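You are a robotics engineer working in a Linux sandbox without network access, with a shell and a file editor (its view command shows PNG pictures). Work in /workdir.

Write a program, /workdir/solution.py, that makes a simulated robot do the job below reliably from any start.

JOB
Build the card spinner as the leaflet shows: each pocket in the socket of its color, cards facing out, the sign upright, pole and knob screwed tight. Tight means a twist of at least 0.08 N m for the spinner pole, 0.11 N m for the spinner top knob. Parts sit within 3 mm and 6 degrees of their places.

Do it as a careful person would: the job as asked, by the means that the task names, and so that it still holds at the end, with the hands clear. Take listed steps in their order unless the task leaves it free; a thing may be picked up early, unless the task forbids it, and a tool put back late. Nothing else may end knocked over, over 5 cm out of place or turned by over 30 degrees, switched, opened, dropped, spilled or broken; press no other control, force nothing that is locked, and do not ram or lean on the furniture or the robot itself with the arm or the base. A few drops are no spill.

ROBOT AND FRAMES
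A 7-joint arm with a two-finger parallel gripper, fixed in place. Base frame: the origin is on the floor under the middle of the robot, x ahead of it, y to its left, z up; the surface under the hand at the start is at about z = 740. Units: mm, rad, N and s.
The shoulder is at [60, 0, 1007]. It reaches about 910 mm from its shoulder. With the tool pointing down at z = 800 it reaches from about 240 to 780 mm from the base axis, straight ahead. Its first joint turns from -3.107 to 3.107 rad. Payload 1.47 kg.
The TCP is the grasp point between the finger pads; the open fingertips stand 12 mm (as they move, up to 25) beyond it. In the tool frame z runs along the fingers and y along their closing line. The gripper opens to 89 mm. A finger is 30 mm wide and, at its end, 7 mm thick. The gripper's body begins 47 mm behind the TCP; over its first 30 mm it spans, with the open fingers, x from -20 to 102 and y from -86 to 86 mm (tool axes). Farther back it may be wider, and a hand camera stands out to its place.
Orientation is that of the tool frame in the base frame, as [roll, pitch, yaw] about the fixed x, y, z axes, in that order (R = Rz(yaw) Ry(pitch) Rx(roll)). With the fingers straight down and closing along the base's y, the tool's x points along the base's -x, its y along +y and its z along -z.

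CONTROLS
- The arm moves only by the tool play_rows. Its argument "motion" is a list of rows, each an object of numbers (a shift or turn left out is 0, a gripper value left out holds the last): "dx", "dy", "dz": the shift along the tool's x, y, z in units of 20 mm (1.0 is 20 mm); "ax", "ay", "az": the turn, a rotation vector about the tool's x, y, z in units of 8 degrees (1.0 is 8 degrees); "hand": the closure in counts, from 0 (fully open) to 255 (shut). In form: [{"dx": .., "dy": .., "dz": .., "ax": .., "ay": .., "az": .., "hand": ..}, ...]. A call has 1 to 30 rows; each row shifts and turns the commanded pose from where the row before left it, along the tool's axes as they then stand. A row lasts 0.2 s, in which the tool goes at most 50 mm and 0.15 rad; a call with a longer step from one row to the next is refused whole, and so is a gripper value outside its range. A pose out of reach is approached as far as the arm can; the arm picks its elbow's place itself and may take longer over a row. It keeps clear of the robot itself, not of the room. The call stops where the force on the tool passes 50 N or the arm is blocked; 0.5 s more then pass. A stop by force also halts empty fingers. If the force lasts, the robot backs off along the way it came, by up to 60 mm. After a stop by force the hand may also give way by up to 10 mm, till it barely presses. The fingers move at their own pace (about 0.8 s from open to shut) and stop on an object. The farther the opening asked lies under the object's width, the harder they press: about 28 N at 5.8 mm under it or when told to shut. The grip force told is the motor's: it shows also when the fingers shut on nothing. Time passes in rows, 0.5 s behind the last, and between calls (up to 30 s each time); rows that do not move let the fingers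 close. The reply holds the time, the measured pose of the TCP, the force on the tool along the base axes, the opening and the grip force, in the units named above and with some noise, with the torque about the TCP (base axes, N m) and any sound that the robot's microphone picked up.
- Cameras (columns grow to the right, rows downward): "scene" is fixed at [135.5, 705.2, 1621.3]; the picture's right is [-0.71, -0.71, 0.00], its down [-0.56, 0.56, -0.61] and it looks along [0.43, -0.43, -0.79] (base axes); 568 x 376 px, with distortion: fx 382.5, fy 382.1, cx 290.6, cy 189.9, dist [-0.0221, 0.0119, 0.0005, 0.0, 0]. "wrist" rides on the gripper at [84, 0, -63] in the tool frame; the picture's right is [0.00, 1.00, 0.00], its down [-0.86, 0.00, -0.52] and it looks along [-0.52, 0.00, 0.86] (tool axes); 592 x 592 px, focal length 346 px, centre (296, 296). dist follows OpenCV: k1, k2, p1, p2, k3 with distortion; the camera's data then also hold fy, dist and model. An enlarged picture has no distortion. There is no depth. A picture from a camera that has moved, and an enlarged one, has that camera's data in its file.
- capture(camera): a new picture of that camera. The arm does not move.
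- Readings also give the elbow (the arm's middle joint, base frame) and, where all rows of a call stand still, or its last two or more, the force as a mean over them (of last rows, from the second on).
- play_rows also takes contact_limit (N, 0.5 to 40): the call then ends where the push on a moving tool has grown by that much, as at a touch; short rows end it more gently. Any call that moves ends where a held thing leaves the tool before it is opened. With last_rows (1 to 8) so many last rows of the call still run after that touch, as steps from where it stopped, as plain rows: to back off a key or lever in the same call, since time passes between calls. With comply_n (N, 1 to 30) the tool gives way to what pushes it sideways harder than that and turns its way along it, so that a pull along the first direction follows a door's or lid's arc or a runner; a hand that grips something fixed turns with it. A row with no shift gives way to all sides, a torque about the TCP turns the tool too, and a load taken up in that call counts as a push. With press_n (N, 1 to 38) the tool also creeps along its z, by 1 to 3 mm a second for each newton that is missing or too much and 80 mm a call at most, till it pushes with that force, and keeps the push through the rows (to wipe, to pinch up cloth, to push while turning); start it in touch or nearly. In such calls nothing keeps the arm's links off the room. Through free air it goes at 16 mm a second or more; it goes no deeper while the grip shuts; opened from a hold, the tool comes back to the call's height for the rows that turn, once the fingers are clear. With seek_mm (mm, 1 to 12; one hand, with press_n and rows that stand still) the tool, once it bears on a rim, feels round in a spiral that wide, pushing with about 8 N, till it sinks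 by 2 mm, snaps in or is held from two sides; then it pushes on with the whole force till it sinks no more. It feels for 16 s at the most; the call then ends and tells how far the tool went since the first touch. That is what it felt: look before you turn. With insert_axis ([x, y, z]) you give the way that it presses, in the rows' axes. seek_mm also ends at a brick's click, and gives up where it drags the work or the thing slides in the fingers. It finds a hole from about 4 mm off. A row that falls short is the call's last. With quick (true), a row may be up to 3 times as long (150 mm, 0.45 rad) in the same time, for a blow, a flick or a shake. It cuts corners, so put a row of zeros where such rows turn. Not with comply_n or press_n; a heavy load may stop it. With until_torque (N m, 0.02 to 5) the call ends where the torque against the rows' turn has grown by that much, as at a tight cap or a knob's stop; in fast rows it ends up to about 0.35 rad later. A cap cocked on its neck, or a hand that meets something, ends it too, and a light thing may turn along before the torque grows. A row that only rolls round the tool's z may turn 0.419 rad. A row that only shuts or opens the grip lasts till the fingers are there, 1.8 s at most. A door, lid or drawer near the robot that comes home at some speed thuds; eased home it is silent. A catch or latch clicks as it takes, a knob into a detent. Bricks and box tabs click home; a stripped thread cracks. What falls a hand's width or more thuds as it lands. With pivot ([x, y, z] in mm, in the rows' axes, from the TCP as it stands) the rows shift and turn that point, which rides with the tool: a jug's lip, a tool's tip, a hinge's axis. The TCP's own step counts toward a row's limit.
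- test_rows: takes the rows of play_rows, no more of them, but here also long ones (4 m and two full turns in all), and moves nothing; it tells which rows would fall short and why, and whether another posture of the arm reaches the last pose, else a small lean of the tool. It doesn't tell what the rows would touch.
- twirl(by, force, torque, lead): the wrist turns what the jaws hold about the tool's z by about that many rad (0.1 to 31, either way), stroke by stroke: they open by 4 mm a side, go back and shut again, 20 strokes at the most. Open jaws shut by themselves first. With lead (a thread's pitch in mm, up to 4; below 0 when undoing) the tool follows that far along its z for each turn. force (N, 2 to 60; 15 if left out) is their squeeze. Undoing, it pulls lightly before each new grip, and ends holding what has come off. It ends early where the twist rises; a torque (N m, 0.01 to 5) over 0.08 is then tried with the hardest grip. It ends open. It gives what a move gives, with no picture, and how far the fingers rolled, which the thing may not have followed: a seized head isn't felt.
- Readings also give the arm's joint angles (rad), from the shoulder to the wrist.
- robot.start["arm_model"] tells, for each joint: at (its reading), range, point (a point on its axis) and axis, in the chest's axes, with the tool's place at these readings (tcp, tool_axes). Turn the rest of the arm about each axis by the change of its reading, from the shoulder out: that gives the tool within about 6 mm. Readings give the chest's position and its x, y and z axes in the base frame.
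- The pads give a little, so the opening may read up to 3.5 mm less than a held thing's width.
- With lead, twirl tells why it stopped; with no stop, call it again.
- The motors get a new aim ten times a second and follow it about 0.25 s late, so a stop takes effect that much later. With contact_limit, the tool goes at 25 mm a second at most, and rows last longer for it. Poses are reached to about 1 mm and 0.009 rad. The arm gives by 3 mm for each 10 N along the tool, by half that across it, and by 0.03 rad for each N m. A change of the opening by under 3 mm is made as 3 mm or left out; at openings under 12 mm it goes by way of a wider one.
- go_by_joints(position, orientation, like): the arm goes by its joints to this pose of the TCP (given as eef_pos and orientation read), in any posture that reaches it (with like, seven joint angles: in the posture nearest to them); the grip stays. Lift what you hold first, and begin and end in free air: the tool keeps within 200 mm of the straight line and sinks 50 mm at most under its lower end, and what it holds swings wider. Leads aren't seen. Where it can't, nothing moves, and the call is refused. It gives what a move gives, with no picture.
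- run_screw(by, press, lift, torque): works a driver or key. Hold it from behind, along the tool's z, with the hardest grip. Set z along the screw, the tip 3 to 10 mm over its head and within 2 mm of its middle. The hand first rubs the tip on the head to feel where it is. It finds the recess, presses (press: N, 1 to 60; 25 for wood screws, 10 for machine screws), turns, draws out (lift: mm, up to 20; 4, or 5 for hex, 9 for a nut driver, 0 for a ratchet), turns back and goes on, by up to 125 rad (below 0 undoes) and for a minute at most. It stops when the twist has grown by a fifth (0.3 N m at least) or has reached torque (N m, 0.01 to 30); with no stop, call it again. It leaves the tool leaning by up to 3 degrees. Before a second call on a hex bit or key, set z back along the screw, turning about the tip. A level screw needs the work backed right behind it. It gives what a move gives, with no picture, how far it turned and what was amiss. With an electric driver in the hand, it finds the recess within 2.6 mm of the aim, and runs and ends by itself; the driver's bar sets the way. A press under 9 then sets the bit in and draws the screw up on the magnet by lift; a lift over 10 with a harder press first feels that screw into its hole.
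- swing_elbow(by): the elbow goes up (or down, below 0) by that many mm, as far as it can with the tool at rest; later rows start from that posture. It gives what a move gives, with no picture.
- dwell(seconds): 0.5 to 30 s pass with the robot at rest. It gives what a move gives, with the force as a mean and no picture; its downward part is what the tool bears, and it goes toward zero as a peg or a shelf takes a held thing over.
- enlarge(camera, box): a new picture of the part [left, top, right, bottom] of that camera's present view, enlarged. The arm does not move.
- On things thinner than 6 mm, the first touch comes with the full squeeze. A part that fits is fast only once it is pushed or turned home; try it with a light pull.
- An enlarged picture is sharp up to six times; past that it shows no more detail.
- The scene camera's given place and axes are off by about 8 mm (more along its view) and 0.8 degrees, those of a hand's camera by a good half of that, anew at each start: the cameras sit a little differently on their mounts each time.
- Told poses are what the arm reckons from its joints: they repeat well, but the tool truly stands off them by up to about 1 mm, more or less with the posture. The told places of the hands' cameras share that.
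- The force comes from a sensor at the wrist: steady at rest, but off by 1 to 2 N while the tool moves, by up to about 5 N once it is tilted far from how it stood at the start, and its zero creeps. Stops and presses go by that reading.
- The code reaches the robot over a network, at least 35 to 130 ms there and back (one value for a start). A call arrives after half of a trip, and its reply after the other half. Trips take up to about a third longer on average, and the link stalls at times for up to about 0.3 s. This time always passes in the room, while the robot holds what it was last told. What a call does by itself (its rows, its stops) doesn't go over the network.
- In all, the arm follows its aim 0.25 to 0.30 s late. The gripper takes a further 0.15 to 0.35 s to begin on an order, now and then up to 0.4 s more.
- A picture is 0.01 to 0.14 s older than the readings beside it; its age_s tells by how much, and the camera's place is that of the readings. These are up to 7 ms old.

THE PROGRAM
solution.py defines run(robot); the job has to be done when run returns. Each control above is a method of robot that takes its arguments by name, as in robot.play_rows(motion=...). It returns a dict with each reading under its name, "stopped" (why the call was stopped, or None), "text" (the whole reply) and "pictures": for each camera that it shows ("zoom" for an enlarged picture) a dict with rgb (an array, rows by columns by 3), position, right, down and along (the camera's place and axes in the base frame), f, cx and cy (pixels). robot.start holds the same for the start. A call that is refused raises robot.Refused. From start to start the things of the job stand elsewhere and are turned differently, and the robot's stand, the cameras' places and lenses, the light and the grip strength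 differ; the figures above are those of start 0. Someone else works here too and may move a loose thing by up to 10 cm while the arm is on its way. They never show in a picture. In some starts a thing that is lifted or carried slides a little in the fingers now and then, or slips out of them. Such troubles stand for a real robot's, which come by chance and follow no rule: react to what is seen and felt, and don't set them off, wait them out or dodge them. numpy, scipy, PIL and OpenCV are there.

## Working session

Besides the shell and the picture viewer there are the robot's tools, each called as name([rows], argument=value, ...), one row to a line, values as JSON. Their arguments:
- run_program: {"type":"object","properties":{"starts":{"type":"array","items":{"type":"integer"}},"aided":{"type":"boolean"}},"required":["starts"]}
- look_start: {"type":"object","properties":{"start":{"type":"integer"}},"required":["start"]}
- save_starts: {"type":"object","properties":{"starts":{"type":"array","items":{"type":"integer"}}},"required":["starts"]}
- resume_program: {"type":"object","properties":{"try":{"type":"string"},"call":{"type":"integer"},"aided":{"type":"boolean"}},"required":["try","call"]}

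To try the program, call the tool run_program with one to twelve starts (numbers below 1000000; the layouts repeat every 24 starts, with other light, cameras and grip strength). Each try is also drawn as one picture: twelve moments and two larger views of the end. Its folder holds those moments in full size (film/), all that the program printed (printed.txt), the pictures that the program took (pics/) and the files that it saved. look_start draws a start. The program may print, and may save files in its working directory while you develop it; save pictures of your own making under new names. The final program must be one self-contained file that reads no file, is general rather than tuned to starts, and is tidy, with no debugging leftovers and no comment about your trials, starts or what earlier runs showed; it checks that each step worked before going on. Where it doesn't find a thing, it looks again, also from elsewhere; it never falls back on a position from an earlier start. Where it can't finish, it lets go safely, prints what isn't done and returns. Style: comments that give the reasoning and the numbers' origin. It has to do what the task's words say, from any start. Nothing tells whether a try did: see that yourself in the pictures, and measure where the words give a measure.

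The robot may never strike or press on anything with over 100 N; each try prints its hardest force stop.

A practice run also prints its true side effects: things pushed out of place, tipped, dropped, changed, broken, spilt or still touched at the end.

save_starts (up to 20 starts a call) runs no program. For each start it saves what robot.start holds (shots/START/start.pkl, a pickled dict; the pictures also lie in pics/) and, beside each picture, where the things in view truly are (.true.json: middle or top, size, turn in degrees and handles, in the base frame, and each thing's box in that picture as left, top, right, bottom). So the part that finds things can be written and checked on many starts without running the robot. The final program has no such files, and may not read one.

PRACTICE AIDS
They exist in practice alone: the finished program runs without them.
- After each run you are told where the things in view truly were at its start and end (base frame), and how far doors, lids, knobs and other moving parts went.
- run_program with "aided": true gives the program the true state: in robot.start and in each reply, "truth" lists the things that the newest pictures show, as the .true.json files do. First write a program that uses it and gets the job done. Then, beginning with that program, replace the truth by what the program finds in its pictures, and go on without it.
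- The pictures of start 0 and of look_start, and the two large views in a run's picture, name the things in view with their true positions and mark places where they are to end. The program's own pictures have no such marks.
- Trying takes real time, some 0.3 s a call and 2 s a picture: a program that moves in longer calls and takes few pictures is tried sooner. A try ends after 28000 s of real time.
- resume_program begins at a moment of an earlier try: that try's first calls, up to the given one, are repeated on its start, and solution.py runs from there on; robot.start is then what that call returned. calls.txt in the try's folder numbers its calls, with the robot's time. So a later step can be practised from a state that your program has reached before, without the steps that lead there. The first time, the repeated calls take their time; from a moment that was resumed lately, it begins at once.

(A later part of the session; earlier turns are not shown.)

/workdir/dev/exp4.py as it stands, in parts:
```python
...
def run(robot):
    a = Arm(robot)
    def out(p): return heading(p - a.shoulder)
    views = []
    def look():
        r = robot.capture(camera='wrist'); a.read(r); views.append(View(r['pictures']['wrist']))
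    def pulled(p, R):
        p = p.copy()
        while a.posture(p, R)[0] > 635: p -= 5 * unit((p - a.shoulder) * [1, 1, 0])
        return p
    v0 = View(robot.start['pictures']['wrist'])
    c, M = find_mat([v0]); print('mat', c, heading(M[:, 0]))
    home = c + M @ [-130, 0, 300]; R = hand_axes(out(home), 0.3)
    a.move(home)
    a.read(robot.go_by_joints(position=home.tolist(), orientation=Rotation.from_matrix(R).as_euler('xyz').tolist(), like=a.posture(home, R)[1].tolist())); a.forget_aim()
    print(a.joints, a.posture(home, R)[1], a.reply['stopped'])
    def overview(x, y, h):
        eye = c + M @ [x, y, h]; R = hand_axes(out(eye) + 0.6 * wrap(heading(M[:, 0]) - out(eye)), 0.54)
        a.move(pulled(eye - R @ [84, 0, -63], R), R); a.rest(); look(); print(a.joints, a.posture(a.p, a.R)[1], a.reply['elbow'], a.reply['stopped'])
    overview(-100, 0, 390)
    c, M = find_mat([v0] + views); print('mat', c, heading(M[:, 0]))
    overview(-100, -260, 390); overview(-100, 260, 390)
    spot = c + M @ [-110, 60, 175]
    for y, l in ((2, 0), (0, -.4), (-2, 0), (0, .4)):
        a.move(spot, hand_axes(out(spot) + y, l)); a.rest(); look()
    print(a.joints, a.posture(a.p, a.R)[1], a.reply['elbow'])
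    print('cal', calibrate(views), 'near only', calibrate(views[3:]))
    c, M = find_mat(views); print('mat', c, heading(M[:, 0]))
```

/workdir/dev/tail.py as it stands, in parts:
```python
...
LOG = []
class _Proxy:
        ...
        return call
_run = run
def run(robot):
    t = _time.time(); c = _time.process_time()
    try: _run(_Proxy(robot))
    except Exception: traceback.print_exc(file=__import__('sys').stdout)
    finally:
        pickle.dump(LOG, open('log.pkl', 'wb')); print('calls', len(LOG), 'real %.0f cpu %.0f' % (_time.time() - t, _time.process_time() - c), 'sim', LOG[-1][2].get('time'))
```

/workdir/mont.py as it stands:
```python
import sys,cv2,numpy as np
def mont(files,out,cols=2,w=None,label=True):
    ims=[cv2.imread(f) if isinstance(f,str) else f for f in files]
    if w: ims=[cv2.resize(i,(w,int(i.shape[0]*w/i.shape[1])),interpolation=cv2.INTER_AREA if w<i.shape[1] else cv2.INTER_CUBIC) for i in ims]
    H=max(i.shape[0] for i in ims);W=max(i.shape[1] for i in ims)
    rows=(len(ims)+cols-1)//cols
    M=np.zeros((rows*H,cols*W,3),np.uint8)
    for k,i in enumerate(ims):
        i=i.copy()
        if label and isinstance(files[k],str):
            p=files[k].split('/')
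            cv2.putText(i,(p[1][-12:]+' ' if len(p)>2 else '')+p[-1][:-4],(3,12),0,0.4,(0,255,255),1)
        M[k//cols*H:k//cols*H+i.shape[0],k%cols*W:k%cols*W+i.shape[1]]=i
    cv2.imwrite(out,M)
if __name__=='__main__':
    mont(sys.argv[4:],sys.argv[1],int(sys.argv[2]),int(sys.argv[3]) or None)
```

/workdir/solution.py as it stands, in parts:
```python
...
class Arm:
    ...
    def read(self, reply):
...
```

run_program(starts=[24,25,26,27,28,29,30,31,32,33,34,35], aided=true)

```text
start 24: the program ran to its end; ended at 9 s after 5 calls; force stops 0; side effects: none; picture: runs/009_start24/film.png
truly, at the start (base frame, mm): spinner foot middle [612.0, 297.0, 783.0], turned -16.0 degrees; bearing ring middle [467.0, 129.0, 754.0], turned 180.0 degrees; spinner turntable middle [644.0, 594.0, 758.0], turned 9.0 degrees; brass collar middle [572.0, 421.0, 754.0], turned -29.0 degrees; red card pocket middle [672.0, 84.0, 791.0], turned -89.0 degrees; yellow card pocket middle [561.0, 137.0, 791.0], turned -89.0 degrees; green card pocket middle [675.0, -31.0, 791.0], turned -89.0 degrees; blue card pocket middle [563.0, 22.0, 791.0], turned -89.0 degrees; sign plate middle [422.0, 561.0, 753.0], turned -75.0 degrees; sign drum middle [448.0, 319.0, 766.0], turned 66.0 degrees; spinner pole middle [470.0, -40.0, 824.0], turned -89.0 degrees; spinner top knob middle [596.0, -105.0, 763.0], turned -18.0 degrees; pole peg holder middle [470.0, -40.0, 760.0], turned -89.0 degrees; grey project mat middle [573.0, 287.0, 744.0], turned -89.0 degrees
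truly, at the end (base frame, mm): spinner foot middle [612.0, 297.0, 783.0], turned -16.0 degrees; bearing ring middle [467.0, 129.0, 754.0], turned 180.0 degrees; spinner turntable middle [644.0, 594.0, 758.0], turned 9.0 degrees; brass collar middle [572.0, 421.0, 754.0], turned -29.0 degrees; red card pocket middle [672.0, 84.0, 791.0], turned -89.0 degrees; yellow card pocket middle [561.0, 137.0, 791.0], turned -89.0 degrees; green card pocket middle [675.0, -31.0, 791.0], turned -89.0 degrees; blue card pocket middle [563.0, 22.0, 791.0], turned -89.0 degrees; sign plate middle [422.0, 561.0, 753.0], turned -75.0 degrees; sign drum middle [448.0, 319.0, 766.0], turned 66.0 degrees; spinner pole middle [470.0, -40.0, 824.0], turned -89.0 degrees; spinner top knob middle [596.0, -105.0, 763.0], turned -18.0 degrees; grey project mat middle [573.0, 287.0, 744.0], turned -89.0 degrees; pole peg holder middle [470.0, -40.0, 760.0], turned -89.0 degrees
mat [575.38 294.22 749.  ] 0.015953029116526164
[ 0.67 -0.21 -0.02  2.13 -0.    0.92  0.  ] [ 0.65 -0.21  0.    2.13 -0.    0.93  0.  ] None
Traceback (most recent call last):
  File "solution.py", line 389, in run
    try: _run(_Proxy(robot))
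         ~~~~^^^^^^^^^^^^^^^
  File "solution.py", line 354, in run
    overview(-100, 0, 390)
    ~~~~~~~~^^^^^^^^^^^^^^
  File "solution.py", line 353, in overview
    a.move(pulled(eye - R @ [84, 0, -63], R), R); a.rest(); look(); print(a.joints, a.posture(a.p, a.R)[1], a.reply['elbow'], a.reply['stopped'])
                                                            ~~~~^^
  File "solution.py", line 340, in look
    r = robot.capture(camera='wrist'); a.read(r); views.append(View(r['pictures']['wrist']))
                                       ~~~~~~^^^
  File "solution.py", line 98, in read
    self.p = np.array(reply["eef_pos"], float)
                      ~~~~~^^^^^^^^^^^
KeyError: 'eef_pos'
calls 6 real 6 cpu 0 sim None

start 25: the program ran to its end; ended at 8 s after 5 calls; force stops 0; side effects: none; picture: runs/009_start25/film.png
truly, at the start (base frame, mm): spinner foot middle [596.0, 271.0, 783.0], turned 0.0 degrees; bearing ring middle [436.0, 72.0, 754.0], turned -50.0 degrees; spinner turntable middle [709.0, 499.0, 758.0], turned -18.0 degrees; brass collar middle [426.0, 272.0, 754.0], turned -114.0 degrees; red card pocket middle [723.0, 52.0, 791.0], turned -90.0 degrees; yellow card pocket middle [614.0, 108.0, 791.0], turned -90.0 degrees; green card pocket middle [722.0, -63.0, 791.0], turned -90.0 degrees; blue card pocket middle [613.0, -7.0, 791.0], turned -90.0 degrees; sign plate middle [445.0, 450.0, 753.0], turned 158.0 degrees; sign drum middle [665.0, -46.0, 766.0], turned -85.0 degrees; spinner pole middle [517.0, -66.0, 824.0], turned -90.0 degrees; spinner top knob middle [584.0, -84.0, 763.0], turned 12.0 degrees; grey project mat middle [630.0, 258.0, 744.0], turned -90.0 degrees
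truly, at the end (base frame, mm): spinner foot middle [596.0, 271.0, 783.0], turned 0.0 degrees; bearing ring middle [436.0, 72.0, 754.0], turned -50.0 degrees; spinner turntable middle [709.0, 499.0, 758.0], turned -18.0 degrees; brass collar middle [426.0, 272.0, 754.0], turned -114.0 degrees; red card pocket middle [723.0, 52.0, 791.0], turned -90.0 degrees; yellow card pocket middle [614.0, 108.0, 791.0], turned -90.0 degrees; green card pocket middle [722.0, -63.0, 791.0], turned -90.0 degrees; blue card pocket middle [613.0, -7.0, 791.0], turned -90.0 degrees; sign plate middle [445.0, 450.0, 753.0], turned 158.0 degrees; sign drum middle [665.0, -46.0, 766.0], turned -85.0 degrees; spinner pole middle [517.0, -66.0, 824.0], turned -90.0 degrees; spinner top knob middle [584.0, -84.0, 763.0], turned 12.0 degrees; grey project mat middle [630.0, 258.0, 744.0], turned -90.0 degrees; pole peg holder middle [517.0, -66.0, 760.0], turned -90.0 degrees
mat [621.48 267.39 749.  ] -0.0031968863188265653
[ 0.55 -0.13  0.01  2.04  0.    0.93 -0.  ] [ 0.56 -0.13  0.    2.04 -0.    0.93  0.  ] None
Traceback (most recent call last):
  File "solution.py", line 389, in run
    try: _run(_Proxy(robot))
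         ~~~~^^^^^^^^^^^^^^^
  File "solution.py", line 354, in run
    overview(-100, 0, 390)
    ~~~~~~~~^^^^^^^^^^^^^^
  File "solution.py", line 353, in overview
    a.move(pulled(eye - R @ [84, 0, -63], R), R); a.rest(); look(); print(a.joints, a.posture(a.p, a.R)[1], a.reply['elbow'], a.reply['stopped'])
                                                            ~~~~^^
  File "solution.py", line 340, in look
    r = robot.capture(camera='wrist'); a.read(r); views.append(View(r['pictures']['wrist']))
                                       ~~~~~~^^^
  File "solution.py", line 98, in read
    self.p = np.array(reply["eef_pos"], float)
                      ~~~~~^^^^^^^^^^^
KeyError: 'eef_pos'
calls 6 real 5 cpu 0 sim None

start 26: the program ran to its end; ended at 7 s after 5 calls; force stops 0; side effects: none; picture: runs/009_start26/film.png
truly, at the start (base frame, mm): spinner foot middle [362.0, 349.0, 783.0], turned 138.0 degrees; bearing ring middle [117.0, 452.0, 754.0], turned -137.0 degrees; spinner turntable middle [264.0, 630.0, 758.0], turned 158.0 degrees; brass collar middle [42.0, 576.0, 754.0], turned 139.0 degrees; red card pocket middle [572.0, 307.0, 791.0], turned -44.0 degrees; yellow card pocket middle [456.0, 266.0, 791.0], turned -44.0 degrees; green card pocket middle [655.0, 227.0, 791.0], turned -44.0 degrees; blue card pocket middle [539.0, 186.0, 791.0], turned -44.0 degrees; sign plate middle [187.0, 287.0, 753.0], turned 58.0 degrees; sign drum middle [558.0, 422.0, 766.0], turned -129.0 degrees; spinner pole middle [516.0, 76.0, 824.0], turned -44.0 degrees; spinner top knob middle [443.0, 53.0, 763.0], turned 54.0 degrees; pole peg holder middle [516.0, 76.0, 760.0], turned -44.0 degrees; grey project mat middle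 [359.0, 381.0, 744.0], turned -44.0 degrees
truly, at the end (base frame, mm): spinner foot middle [362.0, 349.0, 783.0], turned 138.0 degrees; bearing ring middle [117.0, 452.0, 754.0], turned -137.0 degrees; spinner turntable middle [264.0, 630.0, 758.0], turned 158.0 degrees; brass collar middle [42.0, 576.0, 754.0], turned 139.0 degrees; red card pocket middle [572.0, 307.0, 791.0], turned -44.0 degrees; yellow card pocket middle [456.0, 266.0, 791.0], turned -44.0 degrees; green card pocket middle [655.0, 227.0, 791.0], turned -44.0 degrees; blue card pocket middle [539.0, 186.0, 791.0], turned -44.0 degrees; sign plate middle [187.0, 287.0, 753.0], turned 58.0 degrees; sign drum middle [558.0, 422.0, 766.0], turned -129.0 degrees; spinner pole middle [516.0, 76.0, 824.0], turned -44.0 degrees; spinner top knob middle [443.0, 53.0, 763.0], turned 54.0 degrees; grey project mat middle [359.0, 381.0, 744.0], turned -44.0 degrees; pole peg holder middle [516.0, 76.0, 760.0], turned -44.0 degrees
mat [355.08 377.2  749.  ] 0.8040171560265106
[ 0.92 -0.7   0.02  2.5   0.02  1.03 -0.02] [ 0.95 -0.69  0.    2.5   0.    1.04 -0.  ] None
Traceback (most recent call last):
  File "solution.py", line 389, in run
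    try: _run(_Proxy(robot))
         ~~~~^^^^^^^^^^^^^^^
  File "solution.py", line 354, in run
    overview(-100, 0, 390)
    ~~~~~~~~^^^^^^^^^^^^^^
  File "solution.py", line 353, in overview
    a.move(pulled(eye - R @ [84, 0, -63], R), R); a.rest(); look(); print(a.joints, a.posture(a.p, a.R)[1], a.reply['elbow'], a.reply['stopped'])
                                                            ~~~~^^
  File "solution.py", line 340, in look
    r = robot.capture(camera='wrist'); a.read(r); views.append(View(r['pictures']['wrist']))
                                       ~~~~~~^^^
  File "solution.py", line 98, in read
    self.p = np.array(reply["eef_pos"], float)
                      ~~~~~^^^^^^^^^^^
KeyError: 'eef_pos'
calls 6 real 5 cpu 0 sim None

start 27: the program ran to its end; ended at 10 s after 5 calls; force stops 0; side effects: none; picture: runs/009_start27/film.png
truly, at the start (base frame, mm): spinner foot middle [666.0, 234.0, 783.0], turned -99.0 degrees; bearing ring middle [447.0, 257.0, 754.0], turned 171.0 degrees; spinner turntable middle [701.0, 542.0, 758.0], turned 71.0 degrees; brass collar middle [450.0, 562.0, 754.0], turned -168.0 degrees; red card pocket middle [723.0, 16.0, 791.0], turned -90.0 degrees; yellow card pocket middle [613.0, 71.0, 791.0], turned -90.0 degrees; green card pocket middle [723.0, -99.0, 791.0], turned -90.0 degrees; blue card pocket middle [613.0, -44.0, 791.0], turned -90.0 degrees; sign plate middle [523.0, 479.0, 753.0], turned -170.0 degrees; sign drum middle [481.0, 165.0, 766.0], turned -76.0 degrees; spinner pole middle [518.0, -104.0, 824.0], turned -90.0 degrees; spinner top knob middle [506.0, 305.0, 763.0], turned 22.0 degrees; pole peg holder middle [518.0, -104.0, 760.0], turned -90.0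 degrees
truly, at the end (base frame, mm): spinner foot middle [666.0, 234.0, 783.0], turned -99.0 degrees; bearing ring middle [447.0, 257.0, 754.0], turned 171.0 degrees; spinner turntable middle [701.0, 542.0, 758.0], turned 71.0 degrees; brass collar middle [450.0, 562.0, 754.0], turned -168.0 degrees; red card pocket middle [723.0, 16.0, 791.0], turned -90.0 degrees; yellow card pocket middle [613.0, 71.0, 791.0], turned -90.0 degrees; green card pocket middle [723.0, -99.0, 791.0], turned -90.0 degrees; blue card pocket middle [613.0, -44.0, 791.0], turned -90.0 degrees; sign plate middle [523.0, 479.0, 753.0], turned -170.0 degrees; sign drum middle [481.0, 165.0, 766.0], turned -76.0 degrees; spinner pole middle [518.0, -104.0, 824.0], turned -90.0 degrees; spinner top knob middle [506.0, 305.0, 763.0], turned 22.0 degrees; grey project mat middle [628.0, 221.0, 744.0], turned -90.0 degrees; pole peg holder middle [518.0, -104.0, 760.0], turned -90.0 degrees
mat [623.69 219.14 749.  ] -0.00538669931902911
[ 0.45 -0.2   0.02  2.11  0.    0.93  0.  ] [ 0.47 -0.2   0.    2.12  0.    0.93  0.  ] None
Traceback (most recent call last):
  File "solution.py", line 389, in run
    try: _run(_Proxy(robot))
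         ~~~~^^^^^^^^^^^^^^^
  File "solution.py", line 354, in run
    overview(-100, 0, 390)
    ~~~~~~~~^^^^^^^^^^^^^^
  File "solution.py", line 353, in overview
    a.move(pulled(eye - R @ [84, 0, -63], R), R); a.rest(); look(); print(a.joints, a.posture(a.p, a.R)[1], a.reply['elbow'], a.reply['stopped'])
                                                            ~~~~^^
  File "solution.py", line 340, in look
    r = robot.capture(camera='wrist'); a.read(r); views.append(View(r['pictures']['wrist']))
                                       ~~~~~~^^^
  File "solution.py", line 98, in read
    self.p = np.array(reply["eef_pos"], float)
                      ~~~~~^^^^^^^^^^^
KeyError: 'eef_pos'
calls 6 real 5 cpu 0 sim None

start 28: the program ran to its end; ended at 8 s after 5 calls; force stops 0; side effects: none; picture: runs/009_start28/film.png
truly, at the start (base frame, mm): spinner foot middle [664.0, 306.0, 783.0], turned 73.0 degrees; bearing ring middle [404.0, 375.0, 754.0], turned -37.0 degrees; spinner turntable middle [689.0, 513.0, 758.0], turned 103.0 degrees; brass collar middle [433.0, 303.0, 754.0], turned 39.0 degrees; red card pocket middle [667.0, 105.0, 791.0], turned -90.0 degrees; yellow card pocket middle [557.0, 160.0, 791.0], turned -90.0 degrees; green card pocket middle [667.0, -10.0, 791.0], turned -90.0 degrees; blue card pocket middle [557.0, 45.0, 791.0], turned -90.0 degrees; sign plate middle [486.0, 657.0, 753.0], turned 90.0 degrees; sign drum middle [454.0, 479.0, 766.0], turned -49.0 degrees; spinner pole middle [462.0, -15.0, 824.0], turned -90.0 degrees; spinner top knob middle [525.0, -111.0, 756.0], turned -102.0 degrees; grey project mat middle [572.0, 310.0, 744.0], turned -90.0 degrees
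truly, at the end (base frame, mm): spinner foot middle [664.0, 306.0, 783.0], turned 73.0 degrees; bearing ring middle [404.0, 375.0, 754.0], turned -37.0 degrees; spinner turntable middle [689.0, 513.0, 758.0], turned 103.0 degrees; brass collar middle [433.0, 303.0, 754.0], turned 39.0 degrees; red card pocket middle [667.0, 105.0, 791.0], turned -90.0 degrees; yellow card pocket middle [557.0, 160.0, 791.0], turned -90.0 degrees; green card pocket middle [667.0, -10.0, 791.0], turned -90.0 degrees; blue card pocket middle [557.0, 45.0, 791.0], turned -90.0 degrees; sign plate middle [486.0, 657.0, 753.0], turned 90.0 degrees; sign drum middle [454.0, 479.0, 766.0], turned -49.0 degrees; spinner pole middle [462.0, -15.0, 824.0], turned -90.0 degrees; spinner top knob middle [525.0, -111.0, 756.0], turned -102.0 degrees; grey project mat middle [572.0, 310.0, 744.0], turned -90.0 degrees; pole peg holder middle [462.0, -15.0, 760.0], turned -90.0 degrees
mat [566.73 305.49 749.  ] 0.005275259470405342
[ 0.6  -0.21  0.07  2.12  0.02  0.93 -0.02] [ 0.68 -0.21  0.    2.12  0.    0.93  0.  ] None
Traceback (most recent call last):
  File "solution.py", line 389, in run
    try: _run(_Proxy(robot))
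         ~~~~^^^^^^^^^^^^^^^
  File "solution.py", line 354, in run
    overview(-100, 0, 390)
    ~~~~~~~~^^^^^^^^^^^^^^
  File "solution.py", line 353, in overview
    a.move(pulled(eye - R @ [84, 0, -63], R), R); a.rest(); look(); print(a.joints, a.posture(a.p, a.R)[1], a.reply['elbow'], a.reply['stopped'])
                                                            ~~~~^^
  File "solution.py", line 340, in look
    r = robot.capture(camera='wrist'); a.read(r); views.append(View(r['pictures']['wrist']))
                                       ~~~~~~^^^
  File "solution.py", line 98, in read
    self.p = np.array(reply["eef_pos"], float)
                      ~~~~~^^^^^^^^^^^
KeyError: 'eef_pos'
calls 6 real 5 cpu 0 sim None

start 29: the program ran to its end; ended at 9 s after 5 calls; force stops 0; side effects: none; picture: runs/009_start29/film.png
truly, at the start (base frame, mm): spinner foot middle [624.0, 233.0, 783.0], turned -47.0 degrees; bearing ring middle [423.0, 256.0, 754.0], turned 50.0 degrees; spinner turntable middle [621.0, 483.0, 758.0], turned 89.0 degrees; brass collar middle [647.0, 365.0, 754.0], turned -3.0 degrees; red card pocket middle [659.0, -37.0, 791.0], turned -91.0 degrees; yellow card pocket middle [550.0, 21.0, 791.0], turned -91.0 degrees; green card pocket middle [656.0, -152.0, 791.0], turned -91.0 degrees; blue card pocket middle [547.0, -94.0, 791.0], turned -91.0 degrees; sign plate middle [384.0, 490.0, 753.0], turned 148.0 degrees; sign drum middle [414.0, 55.0, 766.0], turned -72.0 degrees; spinner pole middle [451.0, -152.0, 824.0], turned -91.0 degrees; spinner top knob middle [717.0, -15.0, 763.0], turned -91.0 degrees; pole peg holder middle [451.0, -152.0, 760.0], turned -91.0 degrees
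truly, at the end (base frame, mm): spinner foot middle [624.0, 233.0, 783.0], turned -47.0 degrees; bearing ring middle [423.0, 256.0, 754.0], turned 50.0 degrees; spinner turntable middle [621.0, 483.0, 758.0], turned 89.0 degrees; brass collar middle [647.0, 365.0, 754.0], turned -3.0 degrees; red card pocket middle [659.0, -37.0, 791.0], turned -91.0 degrees; yellow card pocket middle [550.0, 21.0, 791.0], turned -91.0 degrees; green card pocket middle [656.0, -152.0, 791.0], turned -91.0 degrees; blue card pocket middle [547.0, -94.0, 791.0], turned -91.0 degrees; sign plate middle [384.0, 490.0, 753.0], turned 148.0 degrees; sign drum middle [414.0, 55.0, 766.0], turned -72.0 degrees; spinner pole middle [451.0, -152.0, 824.0], turned -91.0 degrees; spinner top knob middle [717.0, -15.0, 763.0], turned -91.0 degrees; grey project mat middle [568.0, 170.0, 744.0], turned -91.0 degrees; pole peg holder middle [451.0, -152.0, 760.0], turned -91.0 degrees
mat [561.49 141.74 749.  ] -0.010269176021771777
[ 0.35 -0.51  0.02  2.38  0.01  0.98 -0.01] [ 0.37 -0.51  0.    2.38 -0.    0.98 -0.  ] None
Traceback (most recent call last):
  File "solution.py", line 389, in run
    try: _run(_Proxy(robot))
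         ~~~~^^^^^^^^^^^^^^^
  File "solution.py", line 354, in run
    overview(-100, 0, 390)
    ~~~~~~~~^^^^^^^^^^^^^^
  File "solution.py", line 353, in overview
    a.move(pulled(eye - R @ [84, 0, -63], R), R); a.rest(); look(); print(a.joints, a.posture(a.p, a.R)[1], a.reply['elbow'], a.reply['stopped'])
                                                            ~~~~^^
  File "solution.py", line 340, in look
    r = robot.capture(camera='wrist'); a.read(r); views.append(View(r['pictures']['wrist']))
                                       ~~~~~~^^^
  File "solution.py", line 98, in read
    self.p = np.array(reply["eef_pos"], float)
                      ~~~~~^^^^^^^^^^^
KeyError: 'eef_pos'
calls 6 real 5 cpu 0 sim None

start 30: the program ran to its end; ended at 7 s after 5 calls; force stops 0; side effects: none; picture: runs/009_start30/film.png
truly, at the start (base frame, mm): spinner foot middle [598.0, 170.0, 783.0], turned 88.0 degrees; bearing ring middle [379.0, 300.0, 754.0], turned 117.0 degrees; spinner turntable middle [620.0, 497.0, 758.0], turned 173.0 degrees; brass collar middle [414.0, 207.0, 754.0], turned 0.0 degrees; red card pocket middle [670.0, -18.0, 791.0], turned -91.0 degrees; yellow card pocket middle [561.0, 39.0, 791.0], turned -91.0 degrees; green card pocket middle [669.0, -133.0, 791.0], turned -91.0 degrees; blue card pocket middle [560.0, -76.0, 791.0], turned -91.0 degrees; sign plate middle [468.0, 388.0, 753.0], turned 148.0 degrees; sign drum middle [409.0, -218.0, 764.0], turned 156.0 degrees; spinner pole middle [464.0, -135.0, 824.0], turned -91.0 degrees; spinner top knob middle [709.0, 55.0, 763.0], turned 147.0 degrees; grey project mat middle [579.0, 188.0, 744.0], turned -91.0 degrees; pole peg holder middle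 [464.0, -135.0, 760.0], turned -91.0 degrees
truly, at the end (base frame, mm): spinner foot middle [598.0, 170.0, 783.0], turned 88.0 degrees; bearing ring middle [379.0, 300.0, 754.0], turned 117.0 degrees; spinner turntable middle [620.0, 497.0, 758.0], turned 173.0 degrees; brass collar middle [414.0, 207.0, 754.0], turned 0.0 degrees; red card pocket middle [670.0, -18.0, 791.0], turned -91.0 degrees; yellow card pocket middle [561.0, 39.0, 791.0], turned -91.0 degrees; green card pocket middle [669.0, -133.0, 791.0], turned -91.0 degrees; blue card pocket middle [560.0, -76.0, 791.0], turned -91.0 degrees; sign plate middle [468.0, 388.0, 753.0], turned 148.0 degrees; sign drum middle [409.0, -218.0, 764.0], turned 156.0 degrees; spinner pole middle [464.0, -135.0, 824.0], turned -91.0 degrees; spinner top knob middle [709.0, 55.0, 763.0], turned 147.0 degrees; grey project mat middle [579.0, 188.0, 744.0], turned -91.0 degrees; pole peg holder middle [464.0, -135.0, 760.0], turned -91.0 degrees
mat [565.92 187.23 749.  ] -0.004890590716317647
[ 0.48 -0.43 -0.01  2.32 -0.    0.95  0.01] [ 0.46 -0.43  0.    2.32 -0.    0.96  0.  ] None
Traceback (most recent call last):
  File "solution.py", line 389, in run
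    try: _run(_Proxy(robot))
         ~~~~^^^^^^^^^^^^^^^
  File "solution.py", line 354, in run
    overview(-100, 0, 390)
    ~~~~~~~~^^^^^^^^^^^^^^
  File "solution.py", line 353, in overview
    a.move(pulled(eye - R @ [84, 0, -63], R), R); a.rest(); look(); print(a.joints, a.posture(a.p, a.R)[1], a.reply['elbow'], a.reply['stopped'])
                                                            ~~~~^^
  File "solution.py", line 340, in look
    r = robot.capture(camera='wrist'); a.read(r); views.append(View(r['pictures']['wrist']))
                                       ~~~~~~^^^
  File "solution.py", line 98, in read
    self.p = np.array(reply["eef_pos"], float)
                      ~~~~~^^^^^^^^^^^
KeyError: 'eef_pos'
calls 6 real 5 cpu 0 sim None

start 31: the program ran to its end; ended at 8 s after 5 calls; force stops 0; side effects: none; picture: runs/009_start31/film.png
truly, at the start (base frame, mm): spinner foot middle [626.0, 269.0, 783.0], turned -19.0 degrees; bearing ring middle [348.0, 289.0, 754.0], turned -149.0 degrees; spinner turntable middle [561.0, 577.0, 758.0], turned -102.0 degrees; brass collar middle [412.0, 295.0, 754.0], turned -133.0 degrees; red card pocket middle [611.0, 92.0, 791.0], turned -90.0 degrees; yellow card pocket middle [501.0, 147.0, 791.0], turned -90.0 degrees; green card pocket middle [611.0, -23.0, 791.0], turned -90.0 degrees; blue card pocket middle [501.0, 32.0, 791.0], turned -90.0 degrees; sign plate middle [362.0, 644.0, 753.0], turned 12.0 degrees; sign drum middle [539.0, -83.0, 766.0], turned -140.0 degrees; spinner pole middle [406.0, -28.0, 824.0], turned -90.0 degrees; spinner top knob middle [353.0, 223.0, 763.0], turned -56.0 degrees; pole peg holder middle [406.0, -28.0, 760.0], turned -90.0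 degrees; grey project mat middle [516.0, 297.0, 744.0], turned -90.0 degrees
truly, at the end (base frame, mm): spinner foot middle [626.0, 269.0, 783.0], turned -19.0 degrees; bearing ring middle [348.0, 289.0, 754.0], turned -149.0 degrees; spinner turntable middle [561.0, 577.0, 758.0], turned -102.0 degrees; brass collar middle [412.0, 295.0, 754.0], turned -133.0 degrees; red card pocket middle [611.0, 92.0, 791.0], turned -90.0 degrees; yellow card pocket middle [501.0, 147.0, 791.0], turned -90.0 degrees; green card pocket middle [611.0, -23.0, 791.0], turned -90.0 degrees; blue card pocket middle [501.0, 32.0, 791.0], turned -90.0 degrees; sign plate middle [362.0, 644.0, 753.0], turned 12.0 degrees; sign drum middle [539.0, -83.0, 766.0], turned -140.0 degrees; spinner pole middle [406.0, -28.0, 824.0], turned -90.0 degrees; spinner top knob middle [353.0, 223.0, 763.0], turned -56.0 degrees; grey project mat middle [516.0, 297.0, 744.0], turned -90.0 degrees; pole peg holder middle [406.0, -28.0, 760.0], turned -90.0 degrees
mat [516.58 294.57 749.  ] 0.0019237951474548247
[ 0.71 -0.36  0.02  2.26  0.01  0.94 -0.01] [ 0.73 -0.36  0.    2.26 -0.    0.94  0.  ] None
Traceback (most recent call last):
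  File "solution.py", line 389, in run
    try: _run(_Proxy(robot))
         ~~~~^^^^^^^^^^^^^^^
  File "solution.py", line 354, in run
    overview(-100, 0, 390)
    ~~~~~~~~^^^^^^^^^^^^^^
  File "solution.py", line 353, in overview
    a.move(pulled(eye - R @ [84, 0, -63], R), R); a.rest(); look(); print(a.joints, a.posture(a.p, a.R)[1], a.reply['elbow'], a.reply['stopped'])
                                                            ~~~~^^
  File "solution.py", line 340, in look
    r = robot.capture(camera='wrist'); a.read(r); views.append(View(r['pictures']['wrist']))
                                       ~~~~~~^^^
  File "solution.py", line 98, in read
    self.p = np.array(reply["eef_pos"], float)
                      ~~~~~^^^^^^^^^^^
KeyError: 'eef_pos'
calls 6 real 5 cpu 0 sim None

start 32: the program ran to its end; ended at 10 s after 5 calls; force stops 0; side effects: none; picture: runs/009_start32/film.png
truly, at the start (base frame, mm): spinner foot middle [521.0, 167.0, 783.0], turned -21.0 degrees; bearing ring middle [703.0, 229.0, 754.0], turned 83.0 degrees; spinner turntable middle [701.0, 387.0, 758.0], turned -120.0 degrees; brass collar middle [485.0, 315.0, 754.0], turned 67.0 degrees; red card pocket middle [707.0, -44.0, 791.0], turned -91.0 degrees; yellow card pocket middle [598.0, 13.0, 791.0], turned -91.0 degrees; green card pocket middle [705.0, -159.0, 791.0], turned -91.0 degrees; blue card pocket middle [596.0, -102.0, 791.0], turned -91.0 degrees; sign plate middle [437.0, 418.0, 753.0], turned 28.0 degrees; sign drum middle [758.0, 116.0, 766.0], turned -138.0 degrees; spinner pole middle [500.0, -161.0, 824.0], turned -91.0 degrees; spinner top knob middle [745.0, -73.0, 763.0], turned -84.0 degrees; pole peg holder middle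 [500.0, -161.0, 760.0], turned -91.0 degrees
truly, at the end (base frame, mm): spinner foot middle [521.0, 167.0, 783.0], turned -21.0 degrees; bearing ring middle [703.0, 229.0, 754.0], turned 83.0 degrees; spinner turntable middle [701.0, 387.0, 758.0], turned -120.0 degrees; brass collar middle [485.0, 315.0, 754.0], turned 67.0 degrees; red card pocket middle [707.0, -44.0, 791.0], turned -91.0 degrees; yellow card pocket middle [598.0, 13.0, 791.0], turned -91.0 degrees; green card pocket middle [705.0, -159.0, 791.0], turned -91.0 degrees; blue card pocket middle [596.0, -102.0, 791.0], turned -91.0 degrees; sign plate middle [437.0, 418.0, 753.0], turned 28.0 degrees; sign drum middle [758.0, 116.0, 766.0], turned -138.0 degrees; spinner pole middle [500.0, -161.0, 824.0], turned -91.0 degrees; grey project mat middle [615.0, 162.0, 744.0], turned -91.0 degrees; pole peg holder middle [500.0, -161.0, 760.0], turned -91.0 degrees
mat [610.96 158.84 749.  ] -0.0059965726259399495
[ 0.34 -0.32  0.02  2.23  0.01  0.94 -0.  ] [ 0.36 -0.33  0.    2.23  0.    0.94 -0.  ] None
Traceback (most recent call last):
  File "solution.py", line 389, in run
    try: _run(_Proxy(robot))
         ~~~~^^^^^^^^^^^^^^^
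  File "solution.py", line 354, in run
    overview(-100, 0, 390)
    ~~~~~~~~^^^^^^^^^^^^^^
  File "solution.py", line 353, in overview
    a.move(pulled(eye - R @ [84, 0, -63], R), R); a.rest(); look(); print(a.joints, a.posture(a.p, a.R)[1], a.reply['elbow'], a.reply['stopped'])
                                                            ~~~~^^
  File "solution.py", line 340, in look
    r = robot.capture(camera='wrist'); a.read(r); views.append(View(r['pictures']['wrist']))
                                       ~~~~~~^^^
  File "solution.py", line 98, in read
    self.p = np.array(reply["eef_pos"], float)
                      ~~~~~^^^^^^^^^^^
KeyError: 'eef_pos'
calls 6 real 5 cpu 0 sim None

start 33: the program ran to its end; ended at 8 s after 5 calls; force stops 0; side effects: none; picture: runs/009_start33/film.png
truly, at the start (base frame, mm): spinner foot middle [571.0, 151.0, 783.0], turned -89.0 degrees; bearing ring middle [455.0, 197.0, 754.0], turned 49.0 degrees; spinner turntable middle [607.0, 424.0, 758.0], turned -169.0 degrees; brass collar middle [382.0, 181.0, 754.0], turned -79.0 degrees; red card pocket middle [668.0, -53.0, 791.0], turned -89.0 degrees; yellow card pocket middle [558.0, 1.0, 791.0], turned -89.0 degrees; green card pocket middle [669.0, -168.0, 791.0], turned -89.0 degrees; blue card pocket middle [559.0, -114.0, 791.0], turned -89.0 degrees; sign plate middle [427.0, 395.0, 753.0], turned 94.0 degrees; sign drum middle [411.0, -87.0, 766.0], turned -95.0 degrees; spinner pole middle [464.0, -175.0, 824.0], turned -89.0 degrees; spinner top knob middle [411.0, 17.0, 763.0], turned -150.0 degrees; pole peg holder middle [464.0, -175.0, 760.0], turned -89.0 degrees; grey project mat middle [571.0, 151.0, 744.0], turned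 -89.0 degrees
truly, at the end (base frame, mm): spinner foot middle [571.0, 151.0, 783.0], turned -89.0 degrees; bearing ring middle [455.0, 197.0, 754.0], turned 49.0 degrees; spinner turntable middle [607.0, 424.0, 758.0], turned -169.0 degrees; brass collar middle [382.0, 181.0, 754.0], turned -79.0 degrees; red card pocket middle [668.0, -53.0, 791.0], turned -89.0 degrees; yellow card pocket middle [558.0, 1.0, 791.0], turned -89.0 degrees; green card pocket middle [669.0, -168.0, 791.0], turned -89.0 degrees; blue card pocket middle [559.0, -114.0, 791.0], turned -89.0 degrees; sign plate middle [427.0, 395.0, 753.0], turned 94.0 degrees; sign drum middle [411.0, -87.0, 766.0], turned -95.0 degrees; spinner pole middle [464.0, -175.0, 824.0], turned -89.0 degrees; spinner top knob middle [411.0, 17.0, 763.0], turned -150.0 degrees; grey project mat middle [571.0, 151.0, 744.0], turned -89.0 degrees; pole peg holder middle [464.0, -175.0, 760.0], turned -89.0 degrees
mat [561.17 140.37 749.  ] 0.007011968156618273
[ 0.35 -0.52  0.01  2.38  0.01  0.98  0.  ] [ 0.36 -0.52  0.    2.38  0.    0.98  0.  ] None
Traceback (most recent call last):
  File "solution.py", line 389, in run
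    try: _run(_Proxy(robot))
         ~~~~^^^^^^^^^^^^^^^
  File "solution.py", line 354, in run
    overview(-100, 0, 390)
    ~~~~~~~~^^^^^^^^^^^^^^
  File "solution.py", line 353, in overview
    a.move(pulled(eye - R @ [84, 0, -63], R), R); a.rest(); look(); print(a.joints, a.posture(a.p, a.R)[1], a.reply['elbow'], a.reply['stopped'])
                                                            ~~~~^^
  File "solution.py", line 340, in look
    r = robot.capture(camera='wrist'); a.read(r); views.append(View(r['pictures']['wrist']))
                                       ~~~~~~^^^
  File "solution.py", line 98, in read
    self.p = np.array(reply["eef_pos"], float)
                      ~~~~~^^^^^^^^^^^
KeyError: 'eef_pos'
calls 6 real 5 cpu 0 sim None

start 34: the program ran to its end; ended at 9 s after 5 calls; force stops 0; side effects: none; picture: runs/009_start34/film.png
truly, at the start (base frame, mm): spinner foot middle [625.0, 254.0, 783.0], turned 66.0 degrees; bearing ring middle [444.0, 316.0, 754.0], turned 54.0 degrees; spinner turntable middle [691.0, 521.0, 758.0], turned 128.0 degrees; brass collar middle [427.0, 400.0, 754.0], turned -1.0 degrees; red card pocket middle [727.0, 25.0, 791.0], turned -90.0 degrees; yellow card pocket middle [617.0, 80.0, 791.0], turned -90.0 degrees; green card pocket middle [727.0, -90.0, 791.0], turned -90.0 degrees; blue card pocket middle [617.0, -35.0, 791.0], turned -90.0 degrees; sign plate middle [512.0, 440.0, 753.0], turned 93.0 degrees; sign drum middle [775.0, 293.0, 766.0], turned -133.0 degrees; spinner pole middle [522.0, -95.0, 824.0], turned -90.0 degrees; spinner top knob middle [450.0, 66.0, 763.0], turned 152.0 degrees; pole peg holder middle [522.0, -95.0, 760.0], turned -90.0 degrees
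truly, at the end (base frame, mm): spinner foot middle [625.0, 254.0, 783.0], turned 66.0 degrees; bearing ring middle [444.0, 316.0, 754.0], turned 54.0 degrees; spinner turntable middle [691.0, 521.0, 758.0], turned 128.0 degrees; brass collar middle [427.0, 400.0, 754.0], turned -1.0 degrees; red card pocket middle [727.0, 25.0, 791.0], turned -90.0 degrees; yellow card pocket middle [617.0, 80.0, 791.0], turned -90.0 degrees; green card pocket middle [727.0, -90.0, 791.0], turned -90.0 degrees; blue card pocket middle [617.0, -35.0, 791.0], turned -90.0 degrees; sign plate middle [512.0, 440.0, 753.0], turned 93.0 degrees; sign drum middle [775.0, 293.0, 766.0], turned -133.0 degrees; spinner pole middle [522.0, -95.0, 824.0], turned -90.0 degrees; spinner top knob middle [450.0, 66.0, 763.0], turned 152.0 degrees; grey project mat middle [632.0, 230.0, 744.0], turned -90.0 degrees; pole peg holder middle [522.0, -95.0, 760.0], turned -90.0 degrees
mat [620.75 205.11 749.  ] -0.0023718883607107
[ 0.43 -0.23  0.01  2.15  0.    0.93 -0.  ] [ 0.44 -0.23  0.    2.15  0.    0.93 -0.  ] None
Traceback (most recent call last):
  File "solution.py", line 389, in run
    try: _run(_Proxy(robot))
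         ~~~~^^^^^^^^^^^^^^^
  File "solution.py", line 354, in run
    overview(-100, 0, 390)
    ~~~~~~~~^^^^^^^^^^^^^^
  File "solution.py", line 353, in overview
    a.move(pulled(eye - R @ [84, 0, -63], R), R); a.rest(); look(); print(a.joints, a.posture(a.p, a.R)[1], a.reply['elbow'], a.reply['stopped'])
                                                            ~~~~^^
  File "solution.py", line 340, in look
    r = robot.capture(camera='wrist'); a.read(r); views.append(View(r['pictures']['wrist']))
                                       ~~~~~~^^^
  File "solution.py", line 98, in read
    self.p = np.array(reply["eef_pos"], float)
                      ~~~~~^^^^^^^^^^^
KeyError: 'eef_pos'
calls 6 real 6 cpu 0 sim None

start 35: the program ran to its end; ended at 12 s after 5 calls; force stops 0; side effects: none; picture: runs/009_start35/film.png
truly, at the start (base frame, mm): spinner foot middle [646.0, 246.0, 783.0], turned -15.0 degrees; bearing ring middle [334.0, 66.0, 754.0], turned 12.0 degrees; spinner turntable middle [553.0, 521.0, 758.0], turned 99.0 degrees; brass collar middle [556.0, 395.0, 754.0], turned -131.0 degrees; red card pocket middle [618.0, 17.0, 791.0], turned -89.0 degrees; yellow card pocket middle [507.0, 71.0, 791.0], turned -89.0 degrees; green card pocket middle [619.0, -98.0, 791.0], turned -89.0 degrees; blue card pocket middle [509.0, -44.0, 791.0], turned -89.0 degrees; sign plate middle [392.0, 345.0, 753.0], turned 20.0 degrees; sign drum middle [542.0, -190.0, 763.0], turned -150.0 degrees; spinner pole middle [414.0, -106.0, 824.0], turned -89.0 degrees; spinner top knob middle [384.0, 219.0, 763.0], turned -100.0 degrees; pole peg holder middle [414.0, -106.0, 760.0], turned -89.0 degrees; grey project mat middle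 [521.0, 221.0, 744.0], turned -89.0 degrees
truly, at the end (base frame, mm): spinner foot middle [646.0, 246.0, 783.0], turned -15.0 degrees; bearing ring middle [334.0, 66.0, 754.0], turned 12.0 degrees; spinner turntable middle [553.0, 521.0, 758.0], turned 99.0 degrees; brass collar middle [556.0, 395.0, 754.0], turned -131.0 degrees; red card pocket middle [618.0, 17.0, 791.0], turned -89.0 degrees; yellow card pocket middle [507.0, 71.0, 791.0], turned -89.0 degrees; green card pocket middle [619.0, -98.0, 791.0], turned -89.0 degrees; blue card pocket middle [509.0, -44.0, 791.0], turned -89.0 degrees; sign plate middle [392.0, 345.0, 753.0], turned 20.0 degrees; sign drum middle [542.0, -190.0, 763.0], turned -150.0 degrees; spinner pole middle [414.0, -106.0, 824.0], turned -89.0 degrees; spinner top knob middle [384.0, 219.0, 763.0], turned -100.0 degrees; grey project mat middle [521.0, 221.0, 744.0], turned -89.0 degrees; pole peg holder middle [414.0, -106.0, 760.0], turned -89.0 degrees
mat [480.07 224.42 749.  ] 0.008672874035972403
[ 0.65 -0.63  0.01  2.46  0.    1.01 -0.01] [ 0.66 -0.63  0.    2.46 -0.    1.01  0.  ] None
Traceback (most recent call last):
  File "solution.py", line 389, in run
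    try: _run(_Proxy(robot))
         ~~~~^^^^^^^^^^^^^^^
  File "solution.py", line 354, in run
    overview(-100, 0, 390)
    ~~~~~~~~^^^^^^^^^^^^^^
  File "solution.py", line 353, in overview
    a.move(pulled(eye - R @ [84, 0, -63], R), R); a.rest(); look(); print(a.joints, a.posture(a.p, a.R)[1], a.reply['elbow'], a.reply['stopped'])
                                                            ~~~~^^
  File "solution.py", line 340, in look
    r = robot.capture(camera='wrist'); a.read(r); views.append(View(r['pictures']['wrist']))
                                       ~~~~~~^^^
  File "solution.py", line 98, in read
    self.p = np.array(reply["eef_pos"], float)
                      ~~~~~^^^^^^^^^^^
KeyError: 'eef_pos'
calls 6 real 7 cpu 0 sim None
```

```bash
cd /workdir && sed -i "s/r = robot.capture(camera='wrist'); a.read(r); /r = robot.capture(camera='wrist'); /" dev/exp4.py && python3 - <<'E'
p='/workdir/dev/tail.py'; s=open(p).read()
a=s.index("_run = run")
s=s[:a]+'''_run = run
def run(robot):
    import sys, io
    t = _time.time(); c = _time.process_time(); real = sys.stdout; sys.stdout = open('out.txt', 'w', buffering=1)
    try: _run(_Proxy(robot))
    except Exception: traceback.print_exc(file=sys.stdout)
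    finally:
        sys.stdout.close(); sys.stdout = real
        pickle.dump(LOG, open('log.pkl', 'wb'))
        for l in open('out.txt').read().split('\\n')[-2:]: print(l[:200])
        print('calls', len(LOG), 'real %.0f cpu %.0f' % (_time.time() - t, _time.process_time() - c))
'''
open(p,'w').write(s)
E
cat src/*.py dev/exp4.py dev/tail.py > solution.py; rm -rf runs/009_*
```

```text
(no output)
```

run_program(starts=[26], aided=true)

```text
start 26: the program ran to its end; ended at 39 s after 23 calls; force stops 0; side effects: none; picture: runs/010_start26/film.png
truly, at the start (base frame, mm): spinner foot middle [362.0, 349.0, 783.0], turned 138.0 degrees; bearing ring middle [117.0, 452.0, 754.0], turned -137.0 degrees; spinner turntable middle [264.0, 630.0, 758.0], turned 158.0 degrees; brass collar middle [42.0, 576.0, 754.0], turned 139.0 degrees; red card pocket middle [572.0, 307.0, 791.0], turned -44.0 degrees; yellow card pocket middle [456.0, 266.0, 791.0], turned -44.0 degrees; green card pocket middle [655.0, 227.0, 791.0], turned -44.0 degrees; blue card pocket middle [539.0, 186.0, 791.0], turned -44.0 degrees; sign plate middle [187.0, 287.0, 753.0], turned 58.0 degrees; sign drum middle [558.0, 422.0, 766.0], turned -129.0 degrees; spinner pole middle [516.0, 76.0, 824.0], turned -44.0 degrees; spinner top knob middle [443.0, 53.0, 763.0], turned 54.0 degrees; pole peg holder middle [516.0, 76.0, 760.0], turned -44.0 degrees; grey project mat middle [359.0, 381.0, 744.0], turned -44.0 degrees
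truly, at the end (base frame, mm): spinner foot middle [362.0, 349.0, 783.0], turned 138.0 degrees; bearing ring middle [117.0, 452.0, 754.0], turned -137.0 degrees; spinner turntable middle [264.0, 630.0, 758.0], turned 158.0 degrees; red card pocket middle [572.0, 307.0, 791.0], turned -44.0 degrees; yellow card pocket middle [456.0, 266.0, 791.0], turned -44.0 degrees; green card pocket middle [655.0, 227.0, 791.0], turned -44.0 degrees; blue card pocket middle [539.0, 186.0, 791.0], turned -44.0 degrees; sign plate middle [187.0, 287.0, 753.0], turned 58.0 degrees; sign drum middle [558.0, 422.0, 766.0], turned -129.0 degrees; spinner pole middle [516.0, 76.0, 824.0], turned -44.0 degrees; spinner top knob middle [443.0, 53.0, 763.0], turned 54.0 degrees; grey project mat middle [359.0, 381.0, 744.0], turned -44.0 degrees; pole peg holder middle [516.0, 76.0, 760.0], turned -44.0 degrees
mat [370.96 392.42 749.  ] 0.8078036006708905

calls 24 real 25 cpu 2
```

```bash
cd /workdir && cat runs/010_start26/out.txt; ls runs/010_start26/pics; python3 mont.py tmp/m.png 4 480 runs/010_start26/pics/*wrist.png
```

```text
mat [355.08 377.2  749.  ] 0.8040171560265106
[ 0.92 -0.7   0.02  2.5   0.02  1.03 -0.02] [ 0.95 -0.69  0.    2.5   0.    1.04 -0.  ] None
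[ 0.89 -0.92  0.07  2.74  0.02  0.79  0.08] [ 0.97 -0.92  0.    2.74 -0.09  0.79  0.16] [-70.0, -153.9, 1226.0] None
mat [359.95 384.1  749.  ] 0.825760077523739
[ 0.67 -0.67 -0.43  2.56 -0.12  0.69 -0.28] [ 0.19 -0.61  0.    2.55  0.33  0.72 -0.63] [-40.1, -107.0, 1266.1] None
[ 0.98 -0.5   0.57  2.42  0.04  0.67  0.45] [ 1.61 -0.41  0.    2.41 -0.41  0.72  0.78] [-21.1, -68.9, 1284.9] None
[ 1.34 -0.48 -0.28  2.76 -0.28  0.46  0.2 ] [ 1.08 -0.47  0.    2.77 -0.01  0.45  0.01] [53.1, -92.1, 1290.0]
cal (array([-3.69,  2.93, -2.52, -0.  ,  0.  ,  0.  ]), np.float64(749.0626638890258), np.float64(-0.7672249838760516), np.float64(0.8318162115301257)) near only (array([-3.84,  2.73, -2.68, -0.  ,  0.  ,  0.  ]), np.float64(749.1922922196316), np.float64(-0.7679548027848557), np.float64(0.9013687600644122))
mat [370.96 392.42 749.  ] 0.8078036006708905
000_scene.json
000_scene.png
000_wrist.json
000_wrist.png
006_wrist.json
006_wrist.png
010_wrist.json
010_wrist.png
013_wrist.json
013_wrist.png
017_wrist.json
017_wrist.png
021_wrist.json
021_wrist.png
025_wrist.json
025_wrist.png
029_wrist.json
029_wrist.png
```

View /workdir/tmp/m.png

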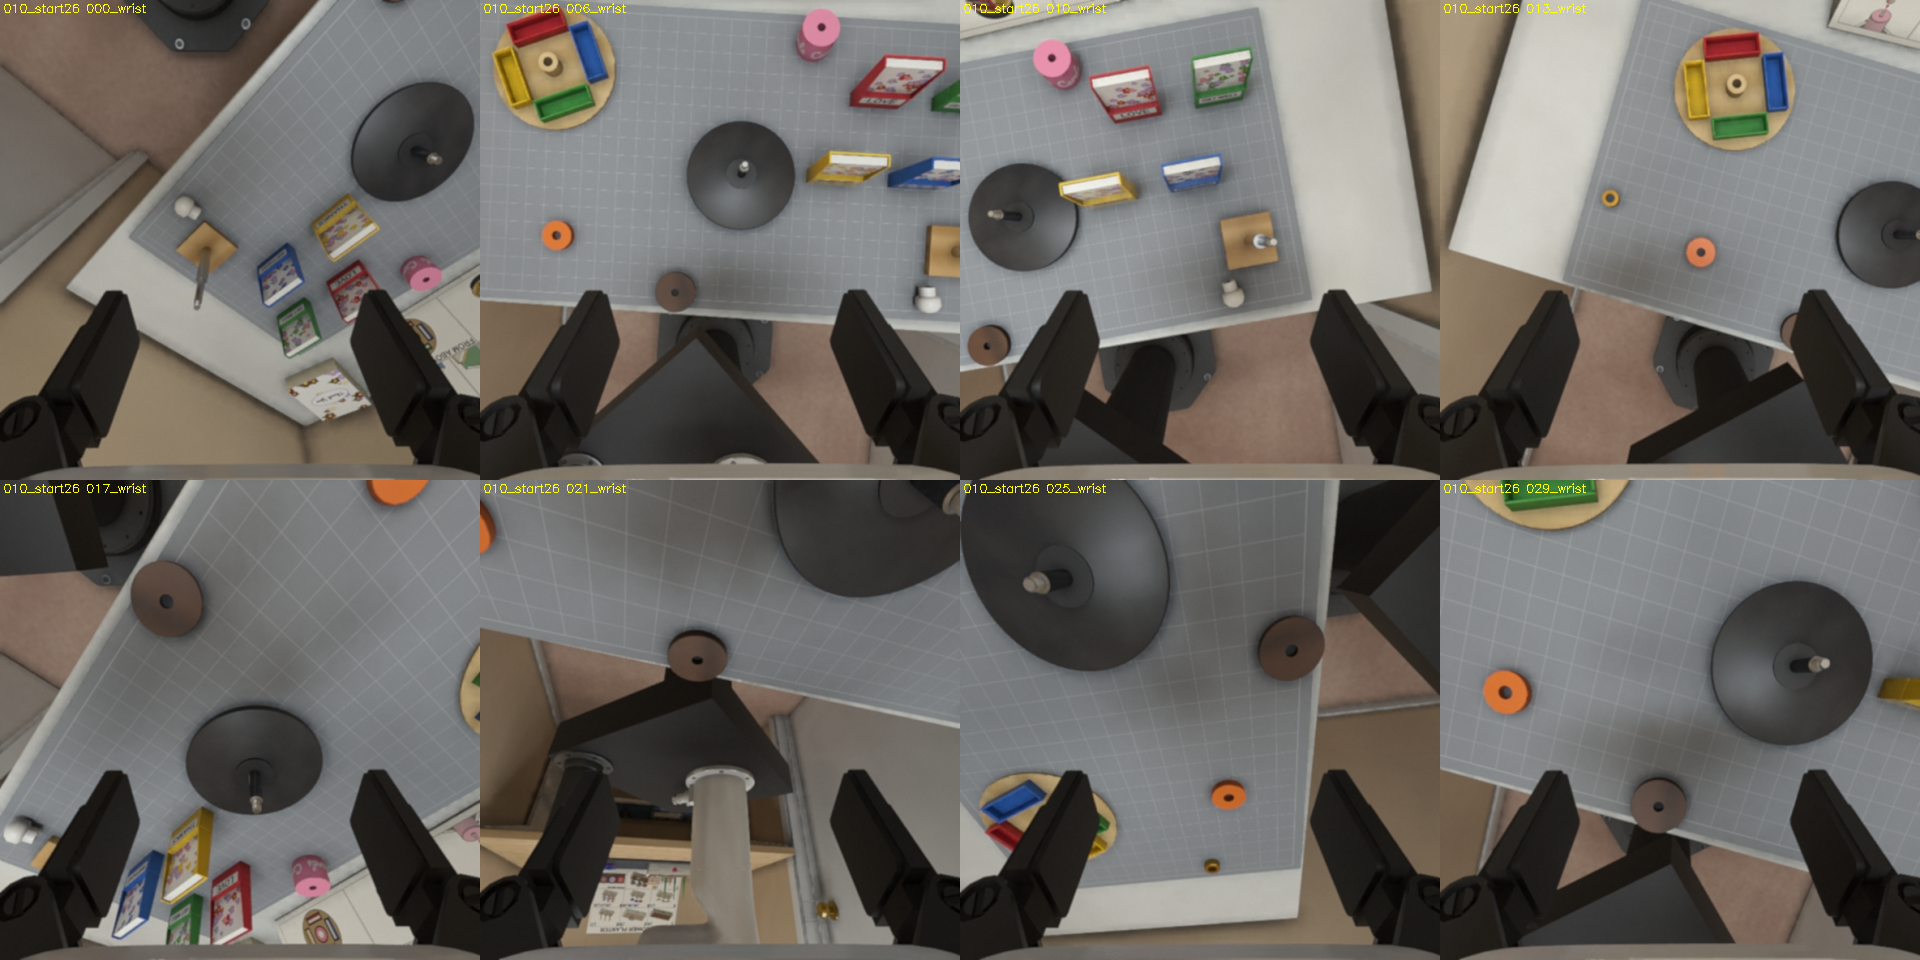

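```bash
cd /workdir && sed -i "s/overview(-100, /overview(-80, /g; s/\[-110, 60, 175\]/[-50, 110, 175]/" dev/exp4.py && cat src/*.py dev/exp4.py dev/tail.py > solution.py
```

```text
(no output)
```

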